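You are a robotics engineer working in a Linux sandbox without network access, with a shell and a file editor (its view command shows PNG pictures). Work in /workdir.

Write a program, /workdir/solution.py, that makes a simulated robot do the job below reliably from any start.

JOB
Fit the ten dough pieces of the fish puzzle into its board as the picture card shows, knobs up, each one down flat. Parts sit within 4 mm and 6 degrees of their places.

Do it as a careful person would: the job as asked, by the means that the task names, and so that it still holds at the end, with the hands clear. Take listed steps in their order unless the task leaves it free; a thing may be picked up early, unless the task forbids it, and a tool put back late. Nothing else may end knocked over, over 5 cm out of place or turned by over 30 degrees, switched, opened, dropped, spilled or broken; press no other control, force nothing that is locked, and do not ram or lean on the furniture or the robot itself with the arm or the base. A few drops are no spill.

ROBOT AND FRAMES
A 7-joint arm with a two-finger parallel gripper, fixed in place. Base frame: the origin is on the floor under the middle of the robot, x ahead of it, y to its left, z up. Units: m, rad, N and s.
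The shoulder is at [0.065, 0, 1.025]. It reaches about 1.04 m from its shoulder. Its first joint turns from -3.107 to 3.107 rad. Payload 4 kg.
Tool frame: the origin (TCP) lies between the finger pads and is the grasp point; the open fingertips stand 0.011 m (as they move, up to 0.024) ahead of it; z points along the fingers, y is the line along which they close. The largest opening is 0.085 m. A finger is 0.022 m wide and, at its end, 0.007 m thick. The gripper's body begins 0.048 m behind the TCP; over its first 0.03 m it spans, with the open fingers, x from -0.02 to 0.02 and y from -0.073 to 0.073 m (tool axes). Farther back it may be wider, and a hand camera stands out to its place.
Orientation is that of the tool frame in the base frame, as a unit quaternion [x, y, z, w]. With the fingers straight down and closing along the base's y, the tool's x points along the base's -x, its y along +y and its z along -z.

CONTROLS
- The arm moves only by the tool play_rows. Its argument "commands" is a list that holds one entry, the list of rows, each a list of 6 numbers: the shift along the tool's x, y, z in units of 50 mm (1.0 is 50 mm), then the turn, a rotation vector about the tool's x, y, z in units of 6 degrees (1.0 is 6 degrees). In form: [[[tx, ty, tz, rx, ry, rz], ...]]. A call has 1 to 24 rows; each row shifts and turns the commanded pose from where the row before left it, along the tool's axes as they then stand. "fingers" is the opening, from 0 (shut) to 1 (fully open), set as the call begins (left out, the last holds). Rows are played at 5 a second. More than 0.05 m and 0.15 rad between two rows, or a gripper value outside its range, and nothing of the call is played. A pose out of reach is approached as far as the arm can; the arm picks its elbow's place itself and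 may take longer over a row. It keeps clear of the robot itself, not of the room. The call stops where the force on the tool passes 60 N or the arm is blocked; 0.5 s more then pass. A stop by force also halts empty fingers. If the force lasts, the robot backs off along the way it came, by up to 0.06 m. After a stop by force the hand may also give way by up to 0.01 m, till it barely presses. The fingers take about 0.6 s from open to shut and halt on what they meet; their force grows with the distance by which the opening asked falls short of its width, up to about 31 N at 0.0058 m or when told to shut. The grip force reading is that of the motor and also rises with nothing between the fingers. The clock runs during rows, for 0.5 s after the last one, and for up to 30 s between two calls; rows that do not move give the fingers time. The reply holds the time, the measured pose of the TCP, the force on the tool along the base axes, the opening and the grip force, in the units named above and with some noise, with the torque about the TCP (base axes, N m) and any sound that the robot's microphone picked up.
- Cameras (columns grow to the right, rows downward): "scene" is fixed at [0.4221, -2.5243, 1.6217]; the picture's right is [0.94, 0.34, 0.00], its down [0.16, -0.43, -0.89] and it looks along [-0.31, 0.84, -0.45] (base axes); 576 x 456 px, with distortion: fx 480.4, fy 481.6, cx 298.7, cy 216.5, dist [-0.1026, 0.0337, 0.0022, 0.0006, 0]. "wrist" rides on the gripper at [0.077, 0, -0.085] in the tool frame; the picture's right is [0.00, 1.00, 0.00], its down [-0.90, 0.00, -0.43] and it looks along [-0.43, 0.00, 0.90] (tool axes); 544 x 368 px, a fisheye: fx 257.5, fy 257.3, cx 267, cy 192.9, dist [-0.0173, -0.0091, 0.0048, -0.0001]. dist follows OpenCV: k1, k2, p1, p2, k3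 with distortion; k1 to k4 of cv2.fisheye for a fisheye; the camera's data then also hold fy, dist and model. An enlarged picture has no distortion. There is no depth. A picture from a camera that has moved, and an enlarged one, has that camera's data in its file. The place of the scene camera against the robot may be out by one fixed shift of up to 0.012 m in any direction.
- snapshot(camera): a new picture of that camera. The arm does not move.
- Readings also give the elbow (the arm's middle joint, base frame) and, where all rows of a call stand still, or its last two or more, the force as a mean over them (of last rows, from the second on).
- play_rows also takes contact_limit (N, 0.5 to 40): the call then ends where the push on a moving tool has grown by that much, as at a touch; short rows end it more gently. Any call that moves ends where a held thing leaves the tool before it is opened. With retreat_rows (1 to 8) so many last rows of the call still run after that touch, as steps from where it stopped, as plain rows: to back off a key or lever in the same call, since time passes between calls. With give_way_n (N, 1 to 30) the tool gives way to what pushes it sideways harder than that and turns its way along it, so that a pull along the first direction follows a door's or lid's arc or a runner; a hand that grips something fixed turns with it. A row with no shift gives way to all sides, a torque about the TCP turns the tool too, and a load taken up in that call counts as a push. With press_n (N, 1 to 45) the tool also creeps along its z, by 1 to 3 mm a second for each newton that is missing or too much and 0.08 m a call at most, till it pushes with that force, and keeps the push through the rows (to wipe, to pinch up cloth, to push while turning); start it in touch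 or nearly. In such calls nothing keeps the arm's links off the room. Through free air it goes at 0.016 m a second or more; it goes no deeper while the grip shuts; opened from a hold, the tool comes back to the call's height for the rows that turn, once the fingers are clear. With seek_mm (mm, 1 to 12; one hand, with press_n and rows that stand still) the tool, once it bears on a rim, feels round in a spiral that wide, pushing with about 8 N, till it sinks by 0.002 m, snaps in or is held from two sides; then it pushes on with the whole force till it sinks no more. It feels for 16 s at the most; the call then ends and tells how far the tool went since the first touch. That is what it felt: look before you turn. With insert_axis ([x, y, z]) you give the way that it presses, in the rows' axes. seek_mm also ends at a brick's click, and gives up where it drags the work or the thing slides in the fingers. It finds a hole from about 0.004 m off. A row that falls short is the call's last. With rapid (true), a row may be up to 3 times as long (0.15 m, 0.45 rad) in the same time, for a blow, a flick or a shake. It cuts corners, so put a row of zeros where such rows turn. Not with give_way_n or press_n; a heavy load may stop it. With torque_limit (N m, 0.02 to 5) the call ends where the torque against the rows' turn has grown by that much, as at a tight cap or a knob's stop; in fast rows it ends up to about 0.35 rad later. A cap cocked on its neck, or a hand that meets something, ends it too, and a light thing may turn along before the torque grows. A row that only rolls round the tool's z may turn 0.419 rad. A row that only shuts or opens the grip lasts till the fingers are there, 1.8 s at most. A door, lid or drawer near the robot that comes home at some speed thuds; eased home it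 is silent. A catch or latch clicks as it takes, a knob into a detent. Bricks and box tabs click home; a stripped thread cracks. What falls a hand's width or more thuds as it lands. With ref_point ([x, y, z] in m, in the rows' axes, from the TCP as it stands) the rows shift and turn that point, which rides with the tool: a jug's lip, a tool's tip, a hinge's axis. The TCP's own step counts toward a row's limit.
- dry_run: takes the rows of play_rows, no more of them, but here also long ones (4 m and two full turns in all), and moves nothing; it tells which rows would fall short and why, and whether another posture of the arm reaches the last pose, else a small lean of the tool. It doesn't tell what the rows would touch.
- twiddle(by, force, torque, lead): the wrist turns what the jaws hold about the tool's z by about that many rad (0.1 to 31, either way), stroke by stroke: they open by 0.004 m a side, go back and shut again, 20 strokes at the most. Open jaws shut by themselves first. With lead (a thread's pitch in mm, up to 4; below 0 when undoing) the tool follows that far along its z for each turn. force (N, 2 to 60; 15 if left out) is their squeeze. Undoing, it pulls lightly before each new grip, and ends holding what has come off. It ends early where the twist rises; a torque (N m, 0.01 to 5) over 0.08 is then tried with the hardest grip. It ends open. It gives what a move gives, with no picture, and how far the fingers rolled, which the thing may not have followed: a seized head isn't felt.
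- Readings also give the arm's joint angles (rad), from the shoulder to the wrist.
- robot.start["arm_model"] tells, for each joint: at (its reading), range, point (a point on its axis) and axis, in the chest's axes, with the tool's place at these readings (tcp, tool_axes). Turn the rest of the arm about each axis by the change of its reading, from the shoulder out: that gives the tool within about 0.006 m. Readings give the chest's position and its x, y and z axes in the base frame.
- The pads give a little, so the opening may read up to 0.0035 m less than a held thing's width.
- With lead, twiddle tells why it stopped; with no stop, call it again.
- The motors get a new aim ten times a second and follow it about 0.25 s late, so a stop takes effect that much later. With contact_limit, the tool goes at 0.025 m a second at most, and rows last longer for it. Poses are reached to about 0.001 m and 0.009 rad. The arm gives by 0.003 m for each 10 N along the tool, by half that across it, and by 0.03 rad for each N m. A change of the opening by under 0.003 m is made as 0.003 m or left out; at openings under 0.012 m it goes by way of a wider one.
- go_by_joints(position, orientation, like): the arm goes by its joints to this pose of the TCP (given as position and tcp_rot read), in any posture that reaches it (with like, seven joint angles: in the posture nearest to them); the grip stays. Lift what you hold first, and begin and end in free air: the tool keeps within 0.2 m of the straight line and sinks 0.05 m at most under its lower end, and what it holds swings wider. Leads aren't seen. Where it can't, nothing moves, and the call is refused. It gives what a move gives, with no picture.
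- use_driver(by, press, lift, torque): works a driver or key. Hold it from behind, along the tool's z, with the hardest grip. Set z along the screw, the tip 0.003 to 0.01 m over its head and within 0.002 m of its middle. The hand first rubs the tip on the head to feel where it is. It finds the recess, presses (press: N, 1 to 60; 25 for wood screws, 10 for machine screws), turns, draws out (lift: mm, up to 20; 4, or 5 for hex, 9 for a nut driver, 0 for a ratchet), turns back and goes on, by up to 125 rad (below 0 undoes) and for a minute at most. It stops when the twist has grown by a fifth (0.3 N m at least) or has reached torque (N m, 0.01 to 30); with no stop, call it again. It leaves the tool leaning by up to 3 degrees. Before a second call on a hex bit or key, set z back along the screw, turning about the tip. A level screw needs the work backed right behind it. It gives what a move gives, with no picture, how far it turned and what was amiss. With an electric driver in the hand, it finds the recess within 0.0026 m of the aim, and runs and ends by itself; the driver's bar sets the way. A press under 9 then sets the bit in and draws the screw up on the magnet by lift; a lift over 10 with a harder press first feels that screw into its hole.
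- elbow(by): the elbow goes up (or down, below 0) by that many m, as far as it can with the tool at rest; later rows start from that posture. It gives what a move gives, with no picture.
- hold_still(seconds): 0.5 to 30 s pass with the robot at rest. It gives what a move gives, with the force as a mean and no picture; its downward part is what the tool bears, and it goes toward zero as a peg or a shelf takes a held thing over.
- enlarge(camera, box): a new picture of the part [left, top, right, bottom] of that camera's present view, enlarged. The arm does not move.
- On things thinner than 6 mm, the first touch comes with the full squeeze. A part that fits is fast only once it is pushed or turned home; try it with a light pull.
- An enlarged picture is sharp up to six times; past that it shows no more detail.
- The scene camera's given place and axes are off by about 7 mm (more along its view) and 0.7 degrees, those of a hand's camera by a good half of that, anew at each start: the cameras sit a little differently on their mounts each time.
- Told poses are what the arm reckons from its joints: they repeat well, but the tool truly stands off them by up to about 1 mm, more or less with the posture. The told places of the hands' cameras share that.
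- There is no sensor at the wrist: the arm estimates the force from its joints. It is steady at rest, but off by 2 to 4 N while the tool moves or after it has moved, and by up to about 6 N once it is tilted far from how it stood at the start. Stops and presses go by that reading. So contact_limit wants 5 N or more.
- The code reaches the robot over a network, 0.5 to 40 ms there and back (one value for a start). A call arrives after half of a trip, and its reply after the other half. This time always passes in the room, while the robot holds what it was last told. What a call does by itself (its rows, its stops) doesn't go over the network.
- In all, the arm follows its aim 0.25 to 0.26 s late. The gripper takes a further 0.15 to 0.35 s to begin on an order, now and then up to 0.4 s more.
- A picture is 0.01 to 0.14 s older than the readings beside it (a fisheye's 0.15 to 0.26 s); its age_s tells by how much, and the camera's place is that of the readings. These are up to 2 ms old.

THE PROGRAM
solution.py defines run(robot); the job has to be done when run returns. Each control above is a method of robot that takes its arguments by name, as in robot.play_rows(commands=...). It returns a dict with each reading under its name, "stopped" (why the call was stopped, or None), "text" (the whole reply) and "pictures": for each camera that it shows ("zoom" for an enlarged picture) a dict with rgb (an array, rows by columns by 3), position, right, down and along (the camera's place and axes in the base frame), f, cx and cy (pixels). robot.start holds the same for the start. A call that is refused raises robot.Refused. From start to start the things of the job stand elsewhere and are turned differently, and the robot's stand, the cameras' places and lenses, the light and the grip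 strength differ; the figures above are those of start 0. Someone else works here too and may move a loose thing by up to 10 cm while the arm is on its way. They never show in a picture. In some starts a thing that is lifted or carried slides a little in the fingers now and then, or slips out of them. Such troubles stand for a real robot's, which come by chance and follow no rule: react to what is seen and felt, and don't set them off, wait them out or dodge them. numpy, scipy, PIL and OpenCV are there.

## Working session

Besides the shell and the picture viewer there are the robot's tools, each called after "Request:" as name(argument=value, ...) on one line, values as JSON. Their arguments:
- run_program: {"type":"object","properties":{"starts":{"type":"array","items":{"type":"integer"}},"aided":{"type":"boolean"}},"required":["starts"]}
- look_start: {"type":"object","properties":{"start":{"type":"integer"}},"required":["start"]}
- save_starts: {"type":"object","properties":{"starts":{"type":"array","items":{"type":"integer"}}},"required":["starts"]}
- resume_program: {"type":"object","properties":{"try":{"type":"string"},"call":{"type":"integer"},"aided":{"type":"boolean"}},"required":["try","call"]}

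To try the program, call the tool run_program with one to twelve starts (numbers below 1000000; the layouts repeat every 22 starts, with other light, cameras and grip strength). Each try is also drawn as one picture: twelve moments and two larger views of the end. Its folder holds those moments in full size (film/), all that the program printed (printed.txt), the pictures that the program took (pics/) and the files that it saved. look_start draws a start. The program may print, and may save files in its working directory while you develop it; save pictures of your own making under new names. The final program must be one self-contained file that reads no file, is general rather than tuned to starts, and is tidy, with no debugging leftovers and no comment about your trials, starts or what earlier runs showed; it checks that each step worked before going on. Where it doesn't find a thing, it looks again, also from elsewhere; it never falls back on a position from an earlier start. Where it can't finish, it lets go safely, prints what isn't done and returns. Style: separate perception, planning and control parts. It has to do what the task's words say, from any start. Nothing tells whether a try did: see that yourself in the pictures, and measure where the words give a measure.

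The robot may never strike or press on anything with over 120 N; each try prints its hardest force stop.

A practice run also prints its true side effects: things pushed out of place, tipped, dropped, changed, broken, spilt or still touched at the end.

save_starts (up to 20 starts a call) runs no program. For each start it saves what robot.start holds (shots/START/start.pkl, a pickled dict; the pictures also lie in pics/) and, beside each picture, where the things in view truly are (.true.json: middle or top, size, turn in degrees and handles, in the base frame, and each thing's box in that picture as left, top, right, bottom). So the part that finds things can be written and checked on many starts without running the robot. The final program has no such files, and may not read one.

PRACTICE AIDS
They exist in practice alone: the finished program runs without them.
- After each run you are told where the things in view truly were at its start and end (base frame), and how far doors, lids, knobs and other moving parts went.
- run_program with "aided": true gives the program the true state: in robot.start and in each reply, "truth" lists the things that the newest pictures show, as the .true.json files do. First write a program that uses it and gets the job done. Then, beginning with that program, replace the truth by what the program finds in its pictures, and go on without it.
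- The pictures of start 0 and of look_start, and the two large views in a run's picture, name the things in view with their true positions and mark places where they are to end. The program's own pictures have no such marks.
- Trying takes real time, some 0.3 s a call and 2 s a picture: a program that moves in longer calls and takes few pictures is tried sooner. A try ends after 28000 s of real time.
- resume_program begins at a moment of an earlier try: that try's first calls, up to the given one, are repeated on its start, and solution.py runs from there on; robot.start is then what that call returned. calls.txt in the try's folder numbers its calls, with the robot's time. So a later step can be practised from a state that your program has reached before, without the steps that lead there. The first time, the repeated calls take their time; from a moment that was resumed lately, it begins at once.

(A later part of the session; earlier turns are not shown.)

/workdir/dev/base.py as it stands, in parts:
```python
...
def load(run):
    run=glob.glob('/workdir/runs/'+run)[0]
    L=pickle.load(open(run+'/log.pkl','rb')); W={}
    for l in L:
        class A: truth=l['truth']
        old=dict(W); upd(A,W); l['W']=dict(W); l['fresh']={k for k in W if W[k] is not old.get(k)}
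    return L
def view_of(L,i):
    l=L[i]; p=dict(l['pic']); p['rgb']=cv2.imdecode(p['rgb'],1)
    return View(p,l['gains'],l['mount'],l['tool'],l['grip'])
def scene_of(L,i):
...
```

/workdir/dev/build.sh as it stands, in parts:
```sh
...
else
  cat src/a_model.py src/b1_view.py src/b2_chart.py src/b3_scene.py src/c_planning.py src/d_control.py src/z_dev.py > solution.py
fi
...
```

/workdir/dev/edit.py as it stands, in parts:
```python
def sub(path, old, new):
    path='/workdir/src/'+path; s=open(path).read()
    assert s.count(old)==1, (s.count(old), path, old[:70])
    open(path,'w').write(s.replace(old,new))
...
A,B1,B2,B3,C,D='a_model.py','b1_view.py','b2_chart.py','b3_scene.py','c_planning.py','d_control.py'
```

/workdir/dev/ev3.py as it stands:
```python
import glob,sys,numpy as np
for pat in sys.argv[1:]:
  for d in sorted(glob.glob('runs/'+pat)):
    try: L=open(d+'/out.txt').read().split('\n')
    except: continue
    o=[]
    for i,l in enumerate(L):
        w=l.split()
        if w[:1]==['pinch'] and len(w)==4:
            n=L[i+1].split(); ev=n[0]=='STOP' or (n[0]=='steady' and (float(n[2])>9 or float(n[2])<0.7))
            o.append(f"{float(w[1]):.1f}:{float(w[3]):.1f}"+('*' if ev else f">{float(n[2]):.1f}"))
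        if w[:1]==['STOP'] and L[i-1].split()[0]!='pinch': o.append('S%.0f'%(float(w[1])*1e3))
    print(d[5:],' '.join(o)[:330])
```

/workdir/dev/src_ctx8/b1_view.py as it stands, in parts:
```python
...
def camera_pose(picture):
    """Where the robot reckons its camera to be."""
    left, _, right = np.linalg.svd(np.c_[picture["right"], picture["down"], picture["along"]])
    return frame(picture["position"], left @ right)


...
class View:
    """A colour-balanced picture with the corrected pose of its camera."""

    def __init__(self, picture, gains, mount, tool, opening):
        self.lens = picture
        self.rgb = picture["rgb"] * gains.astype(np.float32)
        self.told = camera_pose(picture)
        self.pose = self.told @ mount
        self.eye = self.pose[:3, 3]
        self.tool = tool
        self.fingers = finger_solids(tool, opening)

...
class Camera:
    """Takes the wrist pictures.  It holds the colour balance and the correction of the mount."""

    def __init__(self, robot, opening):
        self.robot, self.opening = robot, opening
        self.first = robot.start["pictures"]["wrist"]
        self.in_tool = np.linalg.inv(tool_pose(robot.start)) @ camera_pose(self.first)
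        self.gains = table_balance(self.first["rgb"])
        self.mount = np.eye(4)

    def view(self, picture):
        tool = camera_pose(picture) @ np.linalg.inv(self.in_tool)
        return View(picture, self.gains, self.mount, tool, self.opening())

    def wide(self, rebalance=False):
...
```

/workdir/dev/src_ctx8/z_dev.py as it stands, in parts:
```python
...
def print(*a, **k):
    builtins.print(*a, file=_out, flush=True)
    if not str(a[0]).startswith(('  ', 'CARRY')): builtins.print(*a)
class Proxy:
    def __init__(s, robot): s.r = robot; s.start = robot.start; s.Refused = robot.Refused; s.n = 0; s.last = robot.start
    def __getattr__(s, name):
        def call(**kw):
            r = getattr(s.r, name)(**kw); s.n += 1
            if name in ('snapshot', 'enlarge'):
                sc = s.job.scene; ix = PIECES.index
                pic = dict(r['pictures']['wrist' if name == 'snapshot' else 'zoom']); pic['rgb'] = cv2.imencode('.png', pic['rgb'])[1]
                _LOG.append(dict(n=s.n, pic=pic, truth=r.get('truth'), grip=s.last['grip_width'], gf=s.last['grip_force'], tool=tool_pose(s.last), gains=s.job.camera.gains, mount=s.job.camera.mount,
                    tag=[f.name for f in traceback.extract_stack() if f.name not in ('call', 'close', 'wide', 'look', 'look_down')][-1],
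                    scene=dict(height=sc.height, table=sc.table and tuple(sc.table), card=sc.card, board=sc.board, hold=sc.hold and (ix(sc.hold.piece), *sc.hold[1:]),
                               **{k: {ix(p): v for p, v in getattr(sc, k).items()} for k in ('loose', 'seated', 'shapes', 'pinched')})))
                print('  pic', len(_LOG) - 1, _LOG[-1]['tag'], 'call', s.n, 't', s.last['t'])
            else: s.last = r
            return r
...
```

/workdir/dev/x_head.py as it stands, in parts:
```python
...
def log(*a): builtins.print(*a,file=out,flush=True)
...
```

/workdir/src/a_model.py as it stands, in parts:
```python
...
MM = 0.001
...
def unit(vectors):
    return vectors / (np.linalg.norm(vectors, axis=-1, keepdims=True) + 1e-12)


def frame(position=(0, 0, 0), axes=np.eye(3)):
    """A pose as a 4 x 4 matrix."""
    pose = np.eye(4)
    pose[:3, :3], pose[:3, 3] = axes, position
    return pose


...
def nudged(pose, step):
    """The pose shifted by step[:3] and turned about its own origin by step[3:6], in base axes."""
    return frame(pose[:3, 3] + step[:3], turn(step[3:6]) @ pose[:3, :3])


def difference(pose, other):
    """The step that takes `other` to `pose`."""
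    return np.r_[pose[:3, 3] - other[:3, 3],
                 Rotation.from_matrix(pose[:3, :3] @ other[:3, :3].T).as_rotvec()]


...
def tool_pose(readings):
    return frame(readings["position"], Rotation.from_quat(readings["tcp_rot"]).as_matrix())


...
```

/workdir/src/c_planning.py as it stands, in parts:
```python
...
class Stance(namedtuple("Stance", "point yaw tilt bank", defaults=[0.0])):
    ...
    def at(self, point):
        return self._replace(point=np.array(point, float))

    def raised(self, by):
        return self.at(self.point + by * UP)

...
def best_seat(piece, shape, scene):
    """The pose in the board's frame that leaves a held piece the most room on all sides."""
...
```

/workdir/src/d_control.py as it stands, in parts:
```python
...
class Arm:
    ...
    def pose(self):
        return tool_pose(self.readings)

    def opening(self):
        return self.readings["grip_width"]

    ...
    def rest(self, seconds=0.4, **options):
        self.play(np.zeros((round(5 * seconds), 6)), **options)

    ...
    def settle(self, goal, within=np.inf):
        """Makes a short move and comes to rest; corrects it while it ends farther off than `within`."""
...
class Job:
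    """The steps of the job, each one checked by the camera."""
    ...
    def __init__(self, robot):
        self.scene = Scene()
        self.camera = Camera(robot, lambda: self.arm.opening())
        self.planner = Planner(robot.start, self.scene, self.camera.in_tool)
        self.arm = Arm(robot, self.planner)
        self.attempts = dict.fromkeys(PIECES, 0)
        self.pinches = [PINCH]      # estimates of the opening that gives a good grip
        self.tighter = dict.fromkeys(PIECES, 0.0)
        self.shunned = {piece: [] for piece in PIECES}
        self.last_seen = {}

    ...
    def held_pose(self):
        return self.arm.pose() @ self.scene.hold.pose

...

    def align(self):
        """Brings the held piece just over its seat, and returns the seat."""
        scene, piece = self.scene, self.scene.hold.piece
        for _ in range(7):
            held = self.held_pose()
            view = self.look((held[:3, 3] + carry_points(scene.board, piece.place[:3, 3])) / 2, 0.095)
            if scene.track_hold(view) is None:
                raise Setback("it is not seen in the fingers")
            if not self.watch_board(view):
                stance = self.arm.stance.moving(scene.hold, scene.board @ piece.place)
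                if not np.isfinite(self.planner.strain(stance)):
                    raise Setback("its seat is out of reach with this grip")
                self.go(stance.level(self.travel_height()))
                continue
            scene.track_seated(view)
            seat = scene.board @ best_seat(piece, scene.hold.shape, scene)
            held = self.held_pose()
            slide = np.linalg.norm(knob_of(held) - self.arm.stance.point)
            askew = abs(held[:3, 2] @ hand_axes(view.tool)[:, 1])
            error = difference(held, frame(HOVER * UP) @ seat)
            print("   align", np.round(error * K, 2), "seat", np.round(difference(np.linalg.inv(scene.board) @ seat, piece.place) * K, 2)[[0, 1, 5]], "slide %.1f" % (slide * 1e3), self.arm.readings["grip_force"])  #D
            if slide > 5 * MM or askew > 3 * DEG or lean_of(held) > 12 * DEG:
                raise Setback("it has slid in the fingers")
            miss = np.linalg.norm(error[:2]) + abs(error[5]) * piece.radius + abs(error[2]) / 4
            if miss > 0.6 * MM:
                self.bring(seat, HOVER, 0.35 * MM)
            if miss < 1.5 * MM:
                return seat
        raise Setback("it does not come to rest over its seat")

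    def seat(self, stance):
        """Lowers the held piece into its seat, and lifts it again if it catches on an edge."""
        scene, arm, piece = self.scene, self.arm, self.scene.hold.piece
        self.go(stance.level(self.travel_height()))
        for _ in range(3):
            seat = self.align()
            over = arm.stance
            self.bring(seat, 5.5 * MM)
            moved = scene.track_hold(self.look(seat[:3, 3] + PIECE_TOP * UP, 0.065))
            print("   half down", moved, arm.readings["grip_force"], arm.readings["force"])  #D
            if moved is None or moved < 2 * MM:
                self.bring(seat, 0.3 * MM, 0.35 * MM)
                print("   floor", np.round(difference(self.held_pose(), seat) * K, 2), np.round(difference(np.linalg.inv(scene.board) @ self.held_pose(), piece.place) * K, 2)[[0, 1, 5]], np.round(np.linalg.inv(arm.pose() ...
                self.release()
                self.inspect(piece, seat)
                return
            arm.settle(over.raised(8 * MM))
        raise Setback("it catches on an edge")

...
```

```bash
cd /workdir; cat > /tmp/d1.py <<'EOF'
import pickle, glob, numpy as np, sys
sys.path.insert(0,'/workdir')
exec(open('/workdir/src/a_model.py').read()); exec(open('/workdir/src/b1_view.py').read())
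np.set_printoptions(precision=3, suppress=True, linewidth=200)
K = np.array([1e3, 1e3, 1e3, 57.3, 57.3, 57.3])
from collections import defaultdict
same=[]; bytag=defaultdict(list)
for run in sorted(glob.glob('runs/063_start*')):
    L = pickle.load(open(run+'/log.pkl','rb'))
    rel = [np.linalg.inv(e['tool']) @ camera_pose(e['pic']) for e in L]
    m = nudged(rel[0], np.mean([difference(r, rel[0]) for r in rel],0))
    for e,r in zip(L,rel):
        bytag[e['tag'], e['pic'].get('model')].append(difference(r@np.linalg.inv(m), np.eye(4))*K)
    for a,b in zip(L,L[1:]):
        if b['n']==a['n']+1 and a['pic'].get('model')==b['pic'].get('model'):
            same.append((difference(camera_pose(a['pic']),camera_pose(b['pic']))*K))
    print(run, m[:3,3]*1e3)
same=np.array(same); print('consecutive', len(same), same.std(0))
for k,v in bytag.items(): print(k,len(v),np.mean(v,0),np.std(v,0))
EOF
python /tmp/d1.py; sed -n 1,12p runs/063_start41/calls.txt | cut -c1-200
```

```text
runs/063_start33 [ 76.946  -0.284 -84.757]
runs/063_start34 [ 77.109  -0.089 -84.643]
runs/063_start35 [ 77.045   0.162 -84.645]
runs/063_start36 [ 76.901   0.199 -84.743]
runs/063_start37 [ 77.14    0.057 -84.641]
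runs/063_start38 [ 76.896  -0.17  -84.72 ]
runs/063_start39 [ 76.844  -0.151 -84.75 ]
runs/063_start40 [ 76.77    0.093 -84.732]
runs/063_start41 [ 76.719  -0.027 -84.715]
runs/063_start42 [ 77.042   0.065 -84.645]
runs/063_start43 [ 76.95   -0.058 -84.69 ]
runs/063_start45 [ 76.833   0.224 -84.728]
consecutive 260 [0.026 0.021 0.03  0.001 0.002 0.002]
('find_work', 'fisheye') 24 [ 0.039 -0.039  0.024  0.015  0.015 -0.002] [0.145 0.236 0.197 0.051 0.042 0.041]
('calibrate', None) 72 [-0.017 -0.007 -0.019  0.003  0.004 -0.008] [0.296 0.33  0.195 0.058 0.064 0.042]
('spot', 'fisheye') 37 [ 0.02   0.026  0.031 -0.006 -0.006  0.   ] [0.176 0.236 0.174 0.06  0.054 0.035]
('spot', None) 165 [ 0.038 -0.023  0.03  -0.026 -0.005 -0.   ] [0.168 0.209 0.166 0.05  0.053 0.035]
('pick', None) 300 [-0.027  0.043  0.003  0.001 -0.008 -0.005] [0.312 0.307 0.188 0.058 0.058 0.046]
('align', None) 306 [-0.015 -0.027 -0.014  0.006  0.004 -0.003] [0.307 0.278 0.172 0.057 0.058 0.045]
('seat', None) 150 [-0.019 -0.019 -0.     0.006 -0.001  0.   ] [0.295 0.293 0.16  0.055 0.059 0.044]
('inspect', None) 162 [-0.001 -0.019 -0.015  0.016  0.    -0.006] [0.3   0.284 0.181 0.054 0.058 0.045]
('check_board', None) 143 [ 0.057  0.026  0.001 -0.007  0.009  0.024] [0.214 0.162 0.152 0.043 0.041 0.043]
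('lay_down', None) 14 [-0.014 -0.156 -0.026  0.014  0.013  0.031] [0.348 0.371 0.156 0.067 0.057 0.039]
('examine', None) 8 [ 0.159  0.193  0.247 -0.025  0.062 -0.011] [0.276 0.22  0.184 0.056 0.05  0.039]
('watch_board', 'fisheye') 12 [-0.035  0.209 -0.113 -0.044 -0.018  0.001] [0.173 0.19  0.112 0.041 0.052 0.043]
1 1.4 s play_rows
2 7.0 s play_rows
3 8.8 s play_rows
4 9.6 s go_by_joints
5 10.5 s play_rows
6 10.5 s snapshot
7 13.0 s play_rows
8 13.8 s go_by_joints
9 14.7 s play_rows
10 14.7 s snapshot
11 17.5 s play_rows
12 18.3 s go_by_joints
```

```bash
cd /workdir; cat dev/xb.sh; cat > dev/e39.py <<'EOF'
def run(robot):
    import builtins
    job = Job(robot); arm = job.arm; cam = job.camera
    np.set_printoptions(precision=2, suppress=True, linewidth=200)
    K = np.array([1e3, 1e3, 1e3, 57.3, 57.3, 57.3])
    base = arm.stance
    rng = np.random.default_rng(0)
    for k in range(4):
        goal = base._replace(tilt=base.tilt + 0.1 * k, yaw=base.yaw + 0.1 * k).at(base.point + np.r_[rng.normal(size=2) * 0.01, 0.01 * k])
        arm.settle(goal)
        for j in range(4):
            r = robot.enlarge(camera='wrist', box=[200, 100, 260, 160])
            if k == j == 0: builtins.print([x for x in r], r['text'][:300])
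            vt = cam.view(r['pictures']['zoom']).tool
            builtins.print(k, j, 'read', difference(arm.pose(), goal.pose()) * K, 'cam', difference(vt, goal.pose()) * K)
            arm.rest(0.2)
    builtins.print(arm.readings['position'], arm.readings['tcp_rot'])
EOF
bash dev/xb.sh dev/e39.py
```

```text
#!/bin/bash
cd /workdir; cat src/a_model.py src/b1_view.py src/b2_chart.py src/b3_scene.py src/c_planning.py src/d_control.py dev/x_head.py $1 > solution.py; python -m py_compile solution.py
```

Request:
run_program(starts=[5], aided=true)

```text
start 5: the program ran to its end; ended at 20 s after 40 calls; force stops 0; side effects: none; picture: runs/069_start5/film.png
truly, at the start (base frame, m): puzzle board middle [0.409, 0.431, 0.738], turned -39.0 degrees; puzzle piece middle [0.687, 0.291, 0.747], turned 32.0 degrees; puzzle piece middle [0.256, 0.311, 0.747], turned -154.0 degrees; puzzle piece middle [0.618, 0.132, 0.747], turned 147.0 degrees; puzzle piece middle [0.221, 0.674, 0.747], turned 41.0 degrees; puzzle piece middle [0.466, 0.073, 0.747], turned -111.0 degrees; puzzle piece middle [0.233, 0.548, 0.747], turned -53.0 degrees; puzzle piece middle [0.522, 0.187, 0.747], turned -25.0 degrees; puzzle piece middle [0.164, 0.42, 0.747], turned -148.0 degrees; puzzle piece middle [0.34, 0.227, 0.747], turned -60.0 degrees; puzzle piece middle [0.035, 0.512, 0.747], turned -44.0 degrees
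truly, at the end (base frame, m): puzzle board middle [0.409, 0.431, 0.738], turned -39.0 degrees; puzzle piece middle [0.687, 0.291, 0.747], turned 32.0 degrees; puzzle piece middle [0.256, 0.311, 0.747], turned -154.0 degrees; puzzle piece middle [0.618, 0.132, 0.747], turned 147.0 degrees; puzzle piece middle [0.221, 0.674, 0.747], turned 41.0 degrees; puzzle piece middle [0.466, 0.073, 0.747], turned -111.0 degrees; puzzle piece middle [0.233, 0.548, 0.747], turned -53.0 degrees; puzzle piece middle [0.522, 0.187, 0.747], turned -25.0 degrees; puzzle piece middle [0.164, 0.42, 0.747], turned -148.0 degrees; puzzle piece middle [0.34, 0.227, 0.747], turned -60.0 degrees; puzzle piece middle [0.035, 0.512, 0.747], turned -44.0 degrees
['stopped', 'text', '7.88 times; it has an f, cx and cy of its own', 'truth', 'pictures'] 7.88 times; it has an f, cx and cy of its own
0 0 read [-0.06  0.52  0.2   0.    0.   -0.  ] cam [-0.28  0.62 -0.02  0.    0.01 -0.01]
0 1 read [-0.06  0.52  0.2   0.    0.   -0.  ] cam [-0.28  0.62 -0.02  0.    0.01 -0.01]
0 2 read [-0.06  0.52  0.2   0.    0.   -0.  ] cam [-0.28  0.62 -0.02  0.    0.01 -0.01]
0 3 read [-0.06  0.52  0.2   0.    0.   -0.  ] cam [-0.28  0.62 -0.02  0.    0.01 -0.01]
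1 0 read [ 0.09  0.41 -0.08 -0.18 -0.01 -0.1 ] cam [-0.07  0.37 -0.18 -0.05  0.   -0.18]
1 1 read [ 0.09  0.41 -0.08 -0.18 -0.01 -0.1 ] cam [-0.06  0.39 -0.17 -0.04 -0.   -0.18]
1 2 read [ 0.09  0.41 -0.08 -0.18 -0.01 -0.1 ] cam [-0.07  0.38 -0.18 -0.05  0.   -0.18]
1 3 read [ 0.09  0.41 -0.08 -0.18 -0.01 -0.1 ] cam [-0.07  0.38 -0.18 -0.05  0.   -0.18]
2 0 read [-0.38  0.2  -0.11  0.1   0.08 -0.06] cam [-0.6  -0.02 -0.02  0.11  0.07 -0.04]
2 1 read [-0.38  0.2  -0.11  0.1   0.08 -0.06] cam [-0.6  -0.01 -0.02  0.11  0.07 -0.04]
2 2 read [-0.38  0.2  -0.21  0.1   0.08 -0.06] cam [-0.6  -0.02 -0.02  0.11  0.07 -0.04]
2 3 read [-0.38  0.2  -0.11  0.1   0.08 -0.06] cam [-0.6  -0.03 -0.02  0.11  0.07 -0.05]
3 0 read [ 0.26 -0.13 -0.18 -0.2  -0.14 -0.19] cam [ 0.08 -0.13 -0.35 -0.14 -0.15 -0.16]
3 1 read [ 0.26 -0.13 -0.18 -0.2  -0.14 -0.19] cam [ 0.08 -0.13 -0.35 -0.14 -0.15 -0.16]
3 2 read [ 0.26 -0.13 -0.28 -0.2  -0.14 -0.19] cam [ 0.08 -0.13 -0.36 -0.14 -0.15 -0.16]
3 3 read [ 0.26 -0.13 -0.28 -0.2  -0.14 -0.19] cam [ 0.08 -0.13 -0.35 -0.14 -0.15 -0.16]
[0.3038, 0.3403, 1.0597] [-0.146, 0.978, -0.023, -0.147]
```

```bash
cd /workdir; grep -n "CARRY\|half down\|align \|floor\|slid\|^The" runs/063_start41/out.txt | grep -v "pic " | awk '/CARRY yellow/{p=1} /CARRY [^y]/{p=0} p' | cut -c1-170 | head -70
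```

```text
94:CARRY yellow head 0.3 16 False t 92.3
107:   align [ 0.44  0.42 33.75 -0.12  0.09 -0.09] seat [-0.05 -0.02  0.08] slide 0.9 4.2
115:   align [ 0.23  0.17  0.15 -0.08  0.09 -0.08] seat [-0.05 -0.02  0.08] slide 0.5 3.2
118:   slid [-0.96  0.    1.54 -0.58 -4.01 -1.75  1.24] 0.98 118+0
119:   half down 0.004160583178188026 3.4 [0.9, 0.0, -0.3]
123:   align [-0.21  0.5   9.43  2.66  2.94 -2.26] seat [-0.05 -0.02  0.07] slide 2.3 3.7
128:   align [ 0.03  0.39  0.4   0.05 -0.36 -0.18] seat [-0.05 -0.02  0.07] slide 2.8 3.7
135:   slid [-0.5   0.07 -0.25  0.04 -5.75 -1.93  0.9 ] 1.00 121+0
136:   half down 0.003563873665138982 3.6 [1.6, -0.7, -0.2]
139:   slid [ 0.36 -0.01  0.3  -0.63  3.9  -0.91  0.12] 1.00 121+0
141:   align [-0.36 -0.13  7.17  1.69  0.86 -2.9 ] seat [-0.05 -0.02  0.07] slide 3.2 3.4
147:   align [-0.16 -0.15  0.1   0.72 -0.58 -0.05] seat [-0.05 -0.02  0.07] slide 3.3 3.6
150:   slid [-0.99 -0.   -0.06 -0.02 -5.76 -1.58 -0.06] 0.99 121+0
151:   half down 0.0036031815403888266 4.1 [3.0, -0.8, 0.9]
152:The yellow head: it catches on an edge.
157:   slid [-0.08  0.01  0.92 -0.42  1.98 -1.57  0.07] 0.98 121+0
431:CARRY yellow head 1.8 16 False t 484.9
451:   align [ 0.74 -0.89 34.16  0.1  -0.19  1.52] seat [-0.93  0.25 -1.03] slide 0.7 4.0
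466:   align [ 0.02 -0.49  0.06 -0.1   0.05 -0.02] seat [-0.84  0.28 -1.02] slide 1.3 4.2
469:   slid [ 0.32  0.04 -0.83  0.52 -4.53  2.94  0.3 ] 0.71 60+0
470:   half down 0.004678158607876395 4.3 [2.3, -2.0, 0.8]
473:   slid [-1.53  0.02  1.39  0.21  0.05  1.08 -0.13] 1.00 123+0
482:   align [-0.38  0.36  8.59  2.6   3.72  3.91] seat [-0.7   0.27 -0.93] slide 2.8 4.4
494:   align [-0.52  0.09  0.14 -0.48  0.75 -0.27] seat [-0.75  0.26 -0.9 ] slide 2.9 4.9
501:   slid [-0.26 -0.03  0.16 -1.7  -9.94  0.59  0.91] 1.00 121+0
502:   half down 0.006478148292259961 4.9 [1.2, 1.1, 1.0]
513:   align [-2.28  4.26  8.29  8.26  5.79  0.28] seat [-0.77  0.25 -0.89] slide 3.1 4.5
523:   align [-0.26  0.29 -0.17  0.46 -0.5   0.45] seat [-1.13  0.24 -0.94] slide 3.8 4.5
530:   slid [-0.33  0.07 -0.1   1.   -3.81  2.99  0.33] 1.00 122+0
531:   half down 0.003578058023449111 4.3 [0.0, -0.1, 0.9]
532:The yellow head: it catches on an edge.
539:CARRY yellow head 2.3 8 False t 558.2
551:   slid [ 0.12  0.07  0.41 -0.27  0.59 -0.11  0.44] 0.81 89+0
556:   align [ 1.16 -1.33 33.86  0.46  0.09  1.3 ] seat [-0.92  0.35 -1.57] slide 0.1 4.4
566:   align [ 0.77 -0.28  0.25  0.26  0.37 -0.01] seat [-0.91  0.36 -1.58] slide 1.0 4.1
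573:   slid [ 0.18  0.05  0.79  0.65 -2.5   0.73  1.44] 0.97 106+0
574:   half down 0.00310808323486634 3.9 [1.2, 1.7, -0.3]
580:   align [-0.32 -1.13  8.99 -2.32  0.8   0.69] seat [-0.91  0.35 -1.58] slide 1.2 4.1
587:   align [-0.02  0.33  0.09  0.04  0.01  0.15] seat [-0.91  0.36 -1.6 ] slide 1.6 3.9
590:   slid [ 0.24 -0.01  1.02  0.4  -2.44  1.34  0.8 ] 0.93 94+0
591:   half down 0.0034086589649170948 4.2 [-0.9, 1.3, -0.6]
597:   align [-0.02 -0.9   8.48 -2.37  0.67  1.35] seat [-0.91  0.35 -1.6 ] slide 2.3 3.8
604:   align [ 0.25  0.17 -0.07 -0.43 -0.46  0.13] seat [-0.91  0.36 -1.6 ] slide 3.0 4.3
607:   slid [ 0.04 -0.03  0.78  0.48 -1.87  1.06  0.53] 0.98 100+0
608:   half down 0.0025947201715634943 4.3 [-1.1, 1.7, -1.3]
609:The yellow head: it catches on an edge.
616:CARRY yellow head 1.8 8 False t 624.0
633:   align [ 1.41 -0.99 34.17 -0.23 -0.15  0.96] seat [-0.89  0.65 -1.19] slide 1.6 4.3
643:   align [-0.13  0.15 -0.18 -0.13 -0.13 -0.27] seat [-0.88  0.65 -1.22] slide 0.6 4.4
646:   slid [-0.4  -0.03  0.83 -0.04 -5.82  1.43  0.6 ] 0.98 98+0
647:   half down 0.004820432303327067 4.0 [-0.6, 0.9, 1.9]
654:   align [-1.49 -0.91  8.91 -2.54  5.18  1.2 ] seat [-0.88  0.66 -1.2 ] slide 2.0 3.4
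665:   align [-0.49 -0.19 -0.58 -0.1  -0.17 -0.31] seat [-0.88  0.65 -1.21] slide 2.2 4.0
669:   half down 0.001006248171736947 4.0 [2.9, 3.0, -0.7]
671:   floor [ 0.08  0.02  0.03 -0.02 -0.25  0.09] [-0.84  0.72 -1.12] [-0.43 -0.47 14.98]
```

```bash
cd /workdir; cp -r src dev/src_ctx9; cat dev/edit.py; cat dev/x_head.py | head -40; ls dev/*.py | tr '\n' ' '; head -c 700 shots/0/pics/000_wrist.true.json
```

```text
def sub(path, old, new):
    path='/workdir/src/'+path; s=open(path).read()
    assert s.count(old)==1, (s.count(old), path, old[:70])
    open(path,'w').write(s.replace(old,new))
def between(path, a, b, new):
    path='/workdir/src/'+path; s=open(path).read()
    assert s.count(a)==1, (s.count(a), a); i=s.index(a); j=s.index(b,i+1)
    open(path,'w').write(s[:i]+new+s[j:])
A,B1,B2,B3,C,D='a_model.py','b1_view.py','b2_chart.py','b3_scene.py','c_planning.py','d_control.py'

import pickle, builtins
K = np.array([1e3, 1e3, 1e3, 57.3, 57.3, 57.3])
np.set_printoptions(precision=3, suppress=True, linewidth=200, legacy='1.25')
def show(s): return f"{np.round(s.fit.params*np.r_[K,100],2)} {s.fit.support:.2f} {s.fit.length}"
def print(*a,**k): pass
out=open('out.txt','w')
def log(*a): builtins.print(*a,file=out,flush=True)
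def truth_pose(t,piece=None):
    T=flat(*t['centre'][:2],t['foot_top_z'][0],t['yaw']*DEG)
    if piece is not None: T=T@flat(*-(piece.outline.min(0)+piece.outline.max(0))/2,0,0)
    return T
SIZES=np.array([[0.062,0.093],[0.056,0.058],[0.056,0.064],[0.056,0.062],[0.056,0.064],[0.047,0.09],[0.05,0.055],[0.044,0.06],[0.066,0.042],[0.054,0.042]])
def upd(A,W):
    for t in A.truth or []:
        if t['name']=='puzzle board': W['board']=truth_pose(t)
        if t['name']=='puzzle piece':
            k=min(range(10),key=lambda i:abs(SIZES[i]-t['size'][:2]).sum()); c=[i for i in range(10) if abs(SIZES[i]-t['size'][:2]).sum()<0.0005]
            if len(c)>1:
                if all(i in W for i in c): k=min(c,key=lambda i:np.linalg.norm(W[i][:2,3]-t['centre'][:2]))
                else: k=[i for i in c if i not in W][0]
            W[k]=truth_pose(t,PIECES[k]); W[k,'t']=t
dev/armlib.py dev/ba_board.py dev/ba_piece.py dev/base.py dev/card.py dev/col.py dev/col2.py dev/drop.py dev/e10.py dev/e11.py dev/e12.py dev/e13.py dev/e14.py dev/e15.py dev/e16.py dev/e17.py dev/e18.py dev/e19.py dev/e2.py dev/e20.py dev/e21.py dev/e22.py dev/e23.py dev/e24.py dev/e25.py dev/e26.py dev/e27.py dev/e28.py dev/e29.py dev/e3.py dev/e30.py dev/e31.py dev/e32.py dev/e33.py dev/e34.py dev/e35.py dev/e36.py dev/e37.py dev/e38.py dev/e39.py dev/e4.py dev/e5.py dev/e6.py dev/e7.py dev/e8.py dev/e9.py dev/edit.py dev/elb.py dev/ev.py dev/ev3.py dev/ev4.py dev/ev5.py dev/film.py dev/fin.py dev/layout.py dev/lib.py dev/mklay.py dev/mont.py dev/over.py dev/room.py dev/show.py dev/t1.py dev/t10.py dev/t11.py dev/t12.py dev/t13.py dev/t14.py dev/t15.py dev/t16.py dev/t2.py dev/t3.py dev/t4.py dev/t5.py dev/t6.py dev/t7.py dev/t8.py dev/t9.py dev/tip.py dev/tip2.py dev/v1.py dev/v2.py dev/vis.py dev/x_head.py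 {"time_s": 0.0, "things": [{"name": "puzzle board", "centre": [0.47, 0.436, 0.738], "size": [0.3, 0.23, 0.017], "yaw": -43.0, "tilt": 0, "foot_top_z": [0.73, 0.747], "box": [182, 273, 333, 349]}, {"name": "puzzle piece", "centre": [0.701, 0.204, 0.747], "size": [0.062, 0.093, 0.034], "yaw": -49.0, "tilt": 0, "foot_top_z": [0.73, 0.764], "box": [173, 352, 191, 362]}, {"name": "puzzle piece", "centre": [0.408, 0.248, 0.747], "size": [0.056, 0.058, 0.034], "yaw": -160.0, "tilt": 0, "foot_top_z": [0.73, 0.764], "box": [164, 296, 194, 319]}, {"name": "puzzle piece", "centre": [0.459, 0.137, 0.747], "size": [0.056, 0.064, 0.034], "yaw": 34.0, "tilt": 0, "foot_top_z": [0.73, 0.764], "box": [150, 31
```

```bash
cd /workdir; python - <<'EOF'
exec(open('dev/edit.py').read())
sub(B1,'''    def __init__(self, picture, gains, mount, tool, opening):
        self.lens = picture
        self.rgb = picture["rgb"] * gains.astype(np.float32)
        self.told = camera_pose(picture)
        self.pose = self.told @ mount
''','''    def __init__(self, picture, gains, told, mount, tool, opening):
        self.lens = picture
        self.rgb = picture["rgb"] * gains.astype(np.float32)
        self.told = told
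        self.pose = told @ mount
''')
sub(B1,'''    def __init__(self, robot, opening):
        self.robot, self.opening = robot, opening
''','''    def __init__(self, robot, readings):
        self.robot, self.readings = robot, readings
''')
sub(B1,'''        tool = camera_pose(picture) @ np.linalg.inv(self.in_tool)
        return View(picture, self.gains, self.mount, tool, self.opening())
''','''        """The tool's axes are told most finely with the picture; its place is the one that the arm goes by."""
        readings = self.readings()
        tool = frame(readings["position"], camera_pose(picture)[:3, :3] @ self.in_tool[:3, :3].T)
        return View(picture, self.gains, tool @ self.in_tool, self.mount, tool, readings["grip_width"])
''')
sub(D,"self.camera = Camera(robot, lambda: self.arm.opening())","self.camera = Camera(robot, lambda: self.arm.readings)")
sub(D,'''    def align(self):
        """Brings the held piece just over its seat, and returns the seat."""
''','''    def align(self, aside):
        """Brings the held piece just over its seat, shifted by `aside`, and returns that seat."""
''')
sub(D,"seat = scene.board @ best_seat(piece, scene.hold.shape, scene)","seat = frame(aside) @ scene.board @ best_seat(piece, scene.hold.shape, scene)")
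sub(D,'''        """Lowers the held piece into its seat, and lifts it again if it catches on an edge."""
''','''        """Lowers the held piece into its seat.  If it catches on an edge, tries again farther from that side."""
''')
sub(D,'''        for _ in range(3):
            seat = self.align()
''','''        aside = np.zeros(3)
        for _ in range(3):
            seat = self.align(aside)
''')
sub(D,'''            arm.settle(over.raised(8 * MM))
''','''            aside += 0.6 * MM * unit(self.held_pose()[:3, 2] * (1, 1, 0))
            arm.settle(over.raised(8 * MM))
''')
s=open('dev/base.py').read()
s=s.replace("return View(p,l['gains'],l['mount'],l['tool'],l['grip'])","c=camera_pose(p); return View(p,l['gains'],l.get('told',c),l['mount'],l['tool'],l['grip'])")
open('dev/base.py','w').write(s)
sub('z_dev.py',"tool=tool_pose(s.last), gains","tool=s.job.camera.view(r['pictures']['wrist' if name == 'snapshot' else 'zoom']).tool, told=s.job.camera.view(r['pictures']['wrist' if name == 'snapshot' else 'zoom']).told, gains")
EOF
dev/build.sh; cat dev/brief.sh
```

```text
2019 solution.py
#!/bin/bash
# brief log of a run: carries, grips, setbacks
grep -v -E "^ +(pic|travel|board|neighbour|settle|cal |accept|held|loose|pinched|align|half down|floor)" runs/$1/out.txt | sed -e 's/the arm stopped: stopped in //; s/; the commanded pose is now the measured one//' | awk '{ if ($1=="pinch"||$1=="steady") printf " |%s", substr($0,3); else if ($1=="confirm") printf " |c %s %s", $(NF-1), $NF; else printf "\n%s", $0 }' | uniq -c | cut -c7-190 | head -${2:-60}
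```

Request:
run_program(starts=[41,34,35,38], aided=true)

```text
start 41: the program ran to its end; ended at 764 s after 787 calls; force stops 0; side effects: none; picture: runs/070_start41/film.png
truly, at the start (base frame, m): puzzle board middle [0.552, 0.39, 0.738], turned -44.0 degrees; puzzle piece middle [0.645, 0.128, 0.747], turned 54.0 degrees; puzzle piece middle [0.341, 0.289, 0.747], turned 145.0 degrees; puzzle piece middle [0.473, 0.134, 0.747], turned -97.0 degrees; puzzle piece middle [0.326, 0.697, 0.747], turned 162.0 degrees; puzzle piece middle [0.403, 0.2, 0.747], turned -66.0 degrees; puzzle piece middle [0.291, 0.495, 0.747], turned -59.0 degrees; puzzle piece middle [0.757, 0.192, 0.747], turned -150.0 degrees; puzzle piece middle [0.244, 0.375, 0.747], turned -141.0 degrees; puzzle piece middle [0.596, 0.036, 0.747], turned -173.0 degrees; puzzle piece middle [0.272, 0.597, 0.747], turned 162.0 degrees
truly, at the end (base frame, m): puzzle board middle [0.552, 0.39, 0.738], turned -44.0 degrees; puzzle piece middle [0.484, 0.456, 0.755], turned -43.0 degrees; puzzle piece middle [0.541, 0.441, 0.755], turned -43.0 degrees; puzzle piece middle [0.502, 0.402, 0.755], turned -43.0 degrees; puzzle piece middle [0.576, 0.406, 0.755], turned -43.0 degrees; puzzle piece middle [0.54, 0.368, 0.755], turned -42.0 degrees; puzzle piece middle [0.59, 0.358, 0.755], turned -43.0 degrees; puzzle piece middle [0.642, 0.341, 0.755], turned -44.0 degrees; puzzle piece middle [0.602, 0.302, 0.755], turned -44.0 degrees; puzzle piece middle [0.611, 0.433, 0.755], turned -43.0 degrees; puzzle piece middle [0.51, 0.336, 0.755], turned -44.0 degrees; picture card middle [0.693, 0.608, 0.858], turned -43.0 degrees
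The pink lower middle: it catches on an edge.
All ten pieces are down flat in their places.
calls 787 pics 137 real 425 attempts [1, 1, 1, 1, 2, 3, 1, 1, 1, 1]
worst offset [1.45 1.16]

start 34: the program ran to its end; ended at 1028 s after 1010 calls; force stops 0; side effects: none; picture: runs/070_start34/film.png
truly, at the start (base frame, m): puzzle board middle [0.627, 0.392, 0.738], turned -44.0 degrees; puzzle piece middle [0.864, 0.272, 0.747], turned -149.0 degrees; puzzle piece middle [0.444, 0.261, 0.747], turned 114.0 degrees; puzzle piece middle [0.676, 0.067, 0.747], turned 102.0 degrees; puzzle piece middle [0.446, 0.607, 0.747], turned 106.0 degrees; puzzle piece middle [0.542, 0.208, 0.747], turned -107.0 degrees; puzzle piece middle [0.321, 0.541, 0.747], turned 40.0 degrees; puzzle piece middle [0.759, 0.224, 0.747], turned -174.0 degrees; puzzle piece middle [0.417, 0.487, 0.747], turned -102.0 degrees; puzzle piece middle [0.836, 0.143, 0.747], turned 67.0 degrees; puzzle piece middle [0.217, 0.514, 0.747], turned 94.0 degrees
truly, at the end (base frame, m): puzzle board middle [0.627, 0.392, 0.738], turned -44.0 degrees; puzzle piece middle [0.561, 0.458, 0.755], turned -44.0 degrees; puzzle piece middle [0.617, 0.444, 0.755], turned -44.0 degrees; puzzle piece middle [0.579, 0.404, 0.755], turned -44.0 degrees; puzzle piece middle [0.65, 0.406, 0.755], turned -45.0 degrees; puzzle piece middle [0.613, 0.369, 0.755], turned -44.0 degrees; puzzle piece middle [0.664, 0.358, 0.755], turned -45.0 degrees; puzzle piece middle [0.716, 0.341, 0.755], turned -45.0 degrees; puzzle piece middle [0.676, 0.305, 0.755], turned -44.0 degrees; puzzle piece middle [0.686, 0.432, 0.755], turned -44.0 degrees; puzzle piece middle [0.585, 0.337, 0.755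], turned -44.0 degrees; picture card middle [0.811, 0.584, 0.858], turned -31.0 degrees
truly, parts that move: mini oven door turns from 0 (shut) to 88 (open) degrees: -0 at the start, -0 to -0 on the way, -0 at the end; top drawer slides from 0 (shut) to 475 (open) mm: 0 at the start, 0 to 0 on the way, 0 at the end
The blue lower front: it has slid in the fingers.
The yellow head: a move was cut short (the held thing left the tool; the commanded pose is now the measured one).
The blue top fin: a move was cut short (the held thing left the tool; the commanded pose is now the measured one).
The blue top fin: it is not where it was.
The blue top fin: it is not where it was.
The blue top fin: it is not where it was.
The blue top fin: it is not where it was.
The blue top fin: it is not where it was.
The blue top fin: it is not where it was.
The blue top fin: it is not where it was.
The blue top fin: it is not where it was.
The blue top fin: it is not where it was.
Not in place: blue top fin.
calls 1010 pics 179 real 549 attempts [2, 1, 2, 1, 1, 1, 1, 1, 12, 1]
worst offset [1.61 1.02]

start 35: the program ran to its end; ended at 814 s after 790 calls; force stops 0; side effects: none; picture: runs/070_start35/film.png
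truly, at the start (base frame, m): puzzle board middle [0.589, 0.47, 0.738], turned -43.0 degrees; puzzle piece middle [0.38, 0.405, 0.747], turned 163.0 degrees; puzzle piece middle [0.666, 0.132, 0.747], turned -113.0 degrees; puzzle piece middle [0.456, 0.729, 0.747], turned 34.0 degrees; puzzle piece middle [0.501, 0.223, 0.747], turned 132.0 degrees; puzzle piece middle [0.375, 0.627, 0.747], turned 48.0 degrees; puzzle piece middle [0.691, 0.28, 0.747], turned 115.0 degrees; puzzle piece middle [0.266, 0.473, 0.747], turned -94.0 degrees; puzzle piece middle [0.756, 0.208, 0.747], turned -29.0 degrees; puzzle piece middle [0.338, 0.536, 0.747], turned -178.0 degrees
truly, at the end (base frame, m): puzzle board middle [0.589, 0.47, 0.738], turned -43.0 degrees; puzzle piece middle [0.521, 0.534, 0.755], turned -43.0 degrees; puzzle piece middle [0.579, 0.521, 0.755], turned -43.0 degrees; puzzle piece middle [0.541, 0.48, 0.755], turned -43.0 degrees; puzzle piece middle [0.614, 0.486, 0.755], turned -42.0 degrees; puzzle piece middle [0.578, 0.447, 0.755], turned -42.0 degrees; puzzle piece middle [0.628, 0.437, 0.755], turned -43.0 degrees; puzzle piece middle [0.68, 0.421, 0.755], turned -43.0 degrees; puzzle piece middle [0.64, 0.382, 0.755], turned -43.0 degrees; puzzle piece middle [0.648, 0.513, 0.755], turned -42.0 degrees; puzzle piece middle [0.548, 0.415, 0.755], turned -43.0 degrees; picture card middle [0.846, 0.594, 0.858], turned -46.0 degrees
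The red belly fin: a move was cut short (stopped in row 5: the held thing left the tool; the commanded pose is now the measured one).
The red belly fin: it has slid in the fingers.
The pink lower middle: it has slid in the fingers.
All ten pieces are down flat in their places.
calls 790 pics 123 real 451 attempts [2, 1, 1, 1, 2, 1, 2, 1, 1, 3]
worst offset [1.   1.29]

start 38: the program ran to its end; ended at 704 s after 683 calls; force stops 0; side effects: none; picture: runs/070_start38/film.png
truly, at the start (base frame, m): puzzle board middle [0.477, 0.336, 0.738], turned -45.0 degrees; puzzle piece middle [0.658, 0.16, 0.747], turned 162.0 degrees; puzzle piece middle [0.314, 0.149, 0.747], turned 138.0 degrees; puzzle piece middle [0.562, 0.08, 0.747], turned -21.0 degrees; puzzle piece middle [0.292, 0.258, 0.747], turned 93.0 degrees; puzzle piece middle [0.441, 0.099, 0.747], turned 69.0 degrees; puzzle piece middle [0.272, 0.493, 0.747], turned -102.0 degrees; puzzle piece middle [0.738, 0.304, 0.747], turned -90.0 degrees; puzzle piece middle [0.192, 0.327, 0.747], turned 31.0 degrees; puzzle piece middle [0.542, -0.022, 0.747], turned -60.0 degrees; puzzle piece middle [0.105, 0.427, 0.747], turned -54.0 degrees
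truly, at the end (base frame, m): puzzle board middle [0.477, 0.336, 0.738], turned -45.0 degrees; puzzle piece middle [0.411, 0.402, 0.755], turned -44.0 degrees; puzzle piece middle [0.468, 0.387, 0.755], turned -45.0 degrees; puzzle piece middle [0.429, 0.348, 0.755], turned -45.0 degrees; puzzle piece middle [0.502, 0.351, 0.755], turned -45.0 degrees; puzzle piece middle [0.463, 0.313, 0.755], turned -44.0 degrees; puzzle piece middle [0.513, 0.302, 0.755], turned -45.0 degrees; puzzle piece middle [0.566, 0.285, 0.755], turned -43.0 degrees; puzzle piece middle [0.526, 0.249, 0.755], turned -45.0 degrees; puzzle piece middle [0.538, 0.377, 0.755], turned -45.0 degrees; puzzle piece middle [0.434, 0.283, 0.755], turned -45.0 degrees; picture card middle [0.618, 0.568, 0.858], turned -47.0 degrees
The purple upper tail: the grip is too weak.
The red belly fin: the grip is too weak.
The red belly fin: the grip is too weak.
The red belly fin: the grip is too weak.
The red belly fin: the grip is too weak.
All ten pieces are down flat in their places.
calls 683 pics 107 real 378 attempts [1, 1, 1, 1, 1, 1, 2, 1, 1, 5]
worst offset [2.02 1.5 ]
```

```bash
cd /workdir; n=$(grep -n "CARRY blue top fin" runs/070_start34/out.txt | head -1 | cut -d: -f1); grep -n "CARRY blue top fin" runs/070_start34/out.txt | head -12; tail -n +$n runs/070_start34/out.txt | grep -v "travel\|settle\|neighbour" | cut -c1-210 | head -75
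```

```text
506:CARRY blue top fin 7.1 32 True t 616.6
521:CARRY blue top fin 1.0 16 False t 653.1
565:CARRY blue top fin 2.0 16 False t 721.3
605:CARRY blue top fin 5.6 16 True t 765.6
619:CARRY blue top fin 5.8 16 True t 789.1
634:CARRY blue top fin 5.8 16 True t 815.9
649:CARRY blue top fin 5.8 16 True t 842.4
664:CARRY blue top fin 5.8 16 True t 873.2
679:CARRY blue top fin 5.8 16 True t 899.0
694:CARRY blue top fin 5.8 16 True t 925.7
709:CARRY blue top fin 5.8 16 True t 954.5
724:CARRY blue top fin 5.8 16 True t 981.2
CARRY blue top fin 7.1 32 True t 616.6
  pic 86 pick call 586 t 624.5
   loose [-0.23 -0.13 -0.   -0.    0.   -0.2   0.  ] 0.98 61+0 [1. 1. 1. 1.]
   pinch 11.04 0.0125 4.4
   steady 0.012 3.4
  pic 87 pick call 591 t 631.0
   pinched [-0.1   0.49 -0.01  0.    0.01 -0.02 -0.89] 0.95 58+0
  pic 88 lay_down call 598 t 641.9
   held [ 0.07  0.06 -0.    0.    0.    0.15  0.58] 0.95 57+0
  pic 89 inspect call 610 t 653.1
   confirm blue top fin [ 0.4  -0.16 -0.    0.    0.   -0.11  1.93] 1.00 124+0 [ 0.04 -0.3  -0.92  0.92  0.19  0.01 -0.62] 1.00 124+40
CARRY blue top fin 1.0 16 False t 653.1
  pic 90 pick call 627 t 672.3
   loose [ 0.01  0.05  0.   -0.    0.    0.   -0.  ] 1.00 85+0 [0.98 1.   1.   1.  ]
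   pinch 11.03 0.0128 5.3
   steady 0.012 2.9
  pic 91 pick call 632 t 678.9
   pinched [-0.3  -0.15  0.   -0.    0.   -0.55 -1.98] 0.96 54+0
  pic 92 align call 639 t 689.2
   held [-0.07  0.13 -0.    0.    0.   -0.14 -0.6 ] 0.62 35+0
   slid [-0.66 -0.04 -0.61 -0.02 -0.44 -5.18  0.36] 0.95 55+0
   board [ 0.11  0.29 -0.19 -0.03  0.05 -0.28] 0.97 107
   align [ 0.51  0.88 33.86 -0.51  0.31 -5.32] seat [-0.05 -0.17 -0.29] slide 1.4 2.9
  pic 93 align call 642 t 691.3
   held [-0.25 -0.03 -0.    0.    0.   -0.13  0.  ] 0.95 56+0
   board [-0.06  0.33 -0.16 -0.    0.02 -0.01] 0.98 108
   align [ 0.42 -0.41  0.06  0.13  0.02 -0.04] seat [-0.06 -0.18 -0.29] slide 1.4 2.4
  pic 94 seat call 649 t 696.5
   held [ 0.16  0.01  0.    0.   -0.   -0.12  0.2 ] 0.63 27+0
   slid [ 0.54 -0.    0.36 -0.08 -0.72  1.05 -0.17] 0.39 26+0
   half down None 2.5 [0.6, 0.8, -0.5]
   STOP 0.012 3.1 [0.3, 1.0, 1.6] [0.6834, 0.4296, 0.7826]
The blue top fin: a move was cut short (the held thing left the tool; the commanded pose is now the measured one).
  pic 95 lay_down call 661 t 710.9
   held [-0.14  0.12 -0.    0.    0.   -0.25 -0.37] 0.95 57+0
  pic 96 inspect call 673 t 721.3
   confirm blue top fin [ 0.26  0.09 -0.   -0.   -0.    0.73 -0.29] 1.00 124+0 [-0.07  0.27 -0.31 -0.82 -0.19  0.12 -0.29] 1.00 124+40
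CARRY blue top fin 2.0 16 False t 721.3
  pic 97 pick call 680 t 726.8
   loose [-0.52 -0.15  0.   -0.    0.   -0.14 -0.  ] 1.00 83+0 [0.98 1.   1.   1.  ]
   pinch 10.99 0.0125 6.2
   steady 0.0115 3.8
  pic 98 pick call 685 t 733.4
   pinched [ 0.22 -0.22 -0.01 -0.01 -0.   -0.29  0.5 ] 0.95 55+0
  pic 99 align call 691 t 742.5
   held [-0.75  0.04 -0.    0.    0.    0.27  0.34] 0.84 48+0
   slid [-0.45  0.02 -0.95  0.01  1.49 -0.99  0.53] 0.93 54+0
   board [ 0.14 -0.47 -0.   -0.    0.    0.01] 0.93 109
   align [ 1.42  1.54 32.81  0.95 -1.26 -1.46] seat [-0.07 -0.17 -0.07] slide 1.7 3.4
  pic 100 align call 694 t 744.4
   held [-0.35 -0.01 -0.    0.    0.   -0.1   0.28] 0.93 55+0
   board [ 0.18 -0.57  0.45  0.01 -0.03  0.  ] 0.82 93
   align [ 0.19  0.5  -0.53  0.11  0.   -0.13] seat [-0.07 -0.17 -0.07] slide 1.5 3.1
  pic 101 seat call 705 t 752.9
   held [ 0.01  0.05 -0.    0.   -0.   -0.02  0.17] 0.49 23+0
   slid [-0.14  0.02 -0.3   0.21 -0.3  -0.22  0.14] 0.51 23+0
   half down None 3.5 [-0.3, 0.3, 0.9]
   floor [ 0.24 -0.01  2.48  0.22 -0.32 -0.15] [ 0.11 -0.01 -0.21] [-2.73 -0.34 17.77]
  pic 102 inspect call 720 t 765.6
   board [ 2.07 -0.65 -1.32  0.04  0.07  0.03] 0.64 92
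   confirm blue top fin [ 2.77 -2.21  0.   -0.   -0.    0.4  -1.69] 0.98 122+0 [-0.22  0.28  2.11 -0.63 -0.19 -0.15  1.18] 1.00 124+40
CARRY blue top fin 5.6 16 True t 765.6
  pic 103 pick call 726 t 771.3
   loose [ 0.77 -3.04 -0.   -0.   -0.    0.39  0.  ] 0.64 56+0 [0.85 1.   1.   1.  ]
The blue top fin: it is not where it was.
  pic 104 spot call 734 t 778.3
  pic 105 examine call 738 t 781.2
   board [ 0.08 -0.09 -0.08 -0.   -0.   -0.02] 0.79 119
  pic 106 examine call 745 t 789.1
   accept [('blue top fin', -44, 0.71, 1.0), ('blue top fin', -44, 0.71, 1.0), ('blue top fin', -44, 0.71, 1.0)]
CARRY blue top fin 5.8 16 True t 789.1
  pic 107 pick call 753 t 799.6
   loose [-0.05 -3.25 -0.   -0.   -0.    0.27  0.  ] 0.61 54+0 [0.83 0.99 1.   1.  ]
The blue top fin: it is not where it was.
  pic 108 spot call 761 t 806.4
```

```bash
cd /workdir; python dev/elb.py '070*'; python dev/ev3.py '070*' | tail -30
```

```text
070_start34 shoulder 0.32 elbow left [0.13 0.15 0.16] wrist [0.11 0.12] right 0.27 off -0.11 0.11
070_start35 shoulder 0.38 elbow left [0.16 0.18 0.2 ] wrist [0.1  0.11] right 0.25 off -0.10 0.13
070_start38 shoulder 0.37 elbow left [0.16 0.17 0.17] wrist [0.06 0.09] right 0.21 off -0.10 0.11
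070_start41 shoulder 0.38 elbow left [0.21 0.23 0.24] wrist [0.13 0.17] right 0.27 off -0.09 0.11
[0.02 0.04 0.06 0.08 0.11]
070_start34 10.9:6.7>4.1 11.0:6.2>4.0 11.0:7.1>4.6 11.1:5.4>3.8 11.1:6.4>3.8 11.1:5.8>3.8 11.1:4.9>3.9 11.1:6.5>3.5 11.1:7.1>3.7 S12 11.1:6.6>3.4 11.1:5.0>2.7 11.0:4.4>3.4 11.0:5.3>2.9 S12 11.0:6.2>3.8
070_start35 10.9:4.7>2.6 10.6:6.9>4.1 10.6:5.5>3.8 10.6:4.6>3.0 S11 10.5:3.7>3.8 10.5:5.2>2.9 10.5:7.3>4.4 10.5:5.6>3.2 10.5:5.2>3.5 10.4:6.6>3.9 10.4:5.7>3.9 10.5:4.9>3.1 10.4:5.4>3.2 10.4:6.8>4.1 10.4:7.1>4.4
070_start38 10.9:8.7* S11 10.9:6.0>4.5 11.1:8.2>4.1 11.2:6.3>5.1 11.3:7.2>4.1 S21 S11 10.1:31.9* S11 9.3:4.2>2.6 11.4:5.8>2.9 10.6:6.1>5.2 11.3:7.5>4.0 11.3:5.7>4.5 11.3:5.4>4.0
070_start41 10.9:5.3>3.3 10.8:5.3>3.4 10.7:7.0>4.3 10.8:4.9>3.6 10.7:4.8>3.7 10.7:5.4>2.6 10.6:6.1>3.8 10.6:5.3>3.7 10.6:4.7>2.7 10.6:6.2>3.7 10.6:5.5>3.6 10.6:7.0>4.2 10.6:4.7>4.2
```

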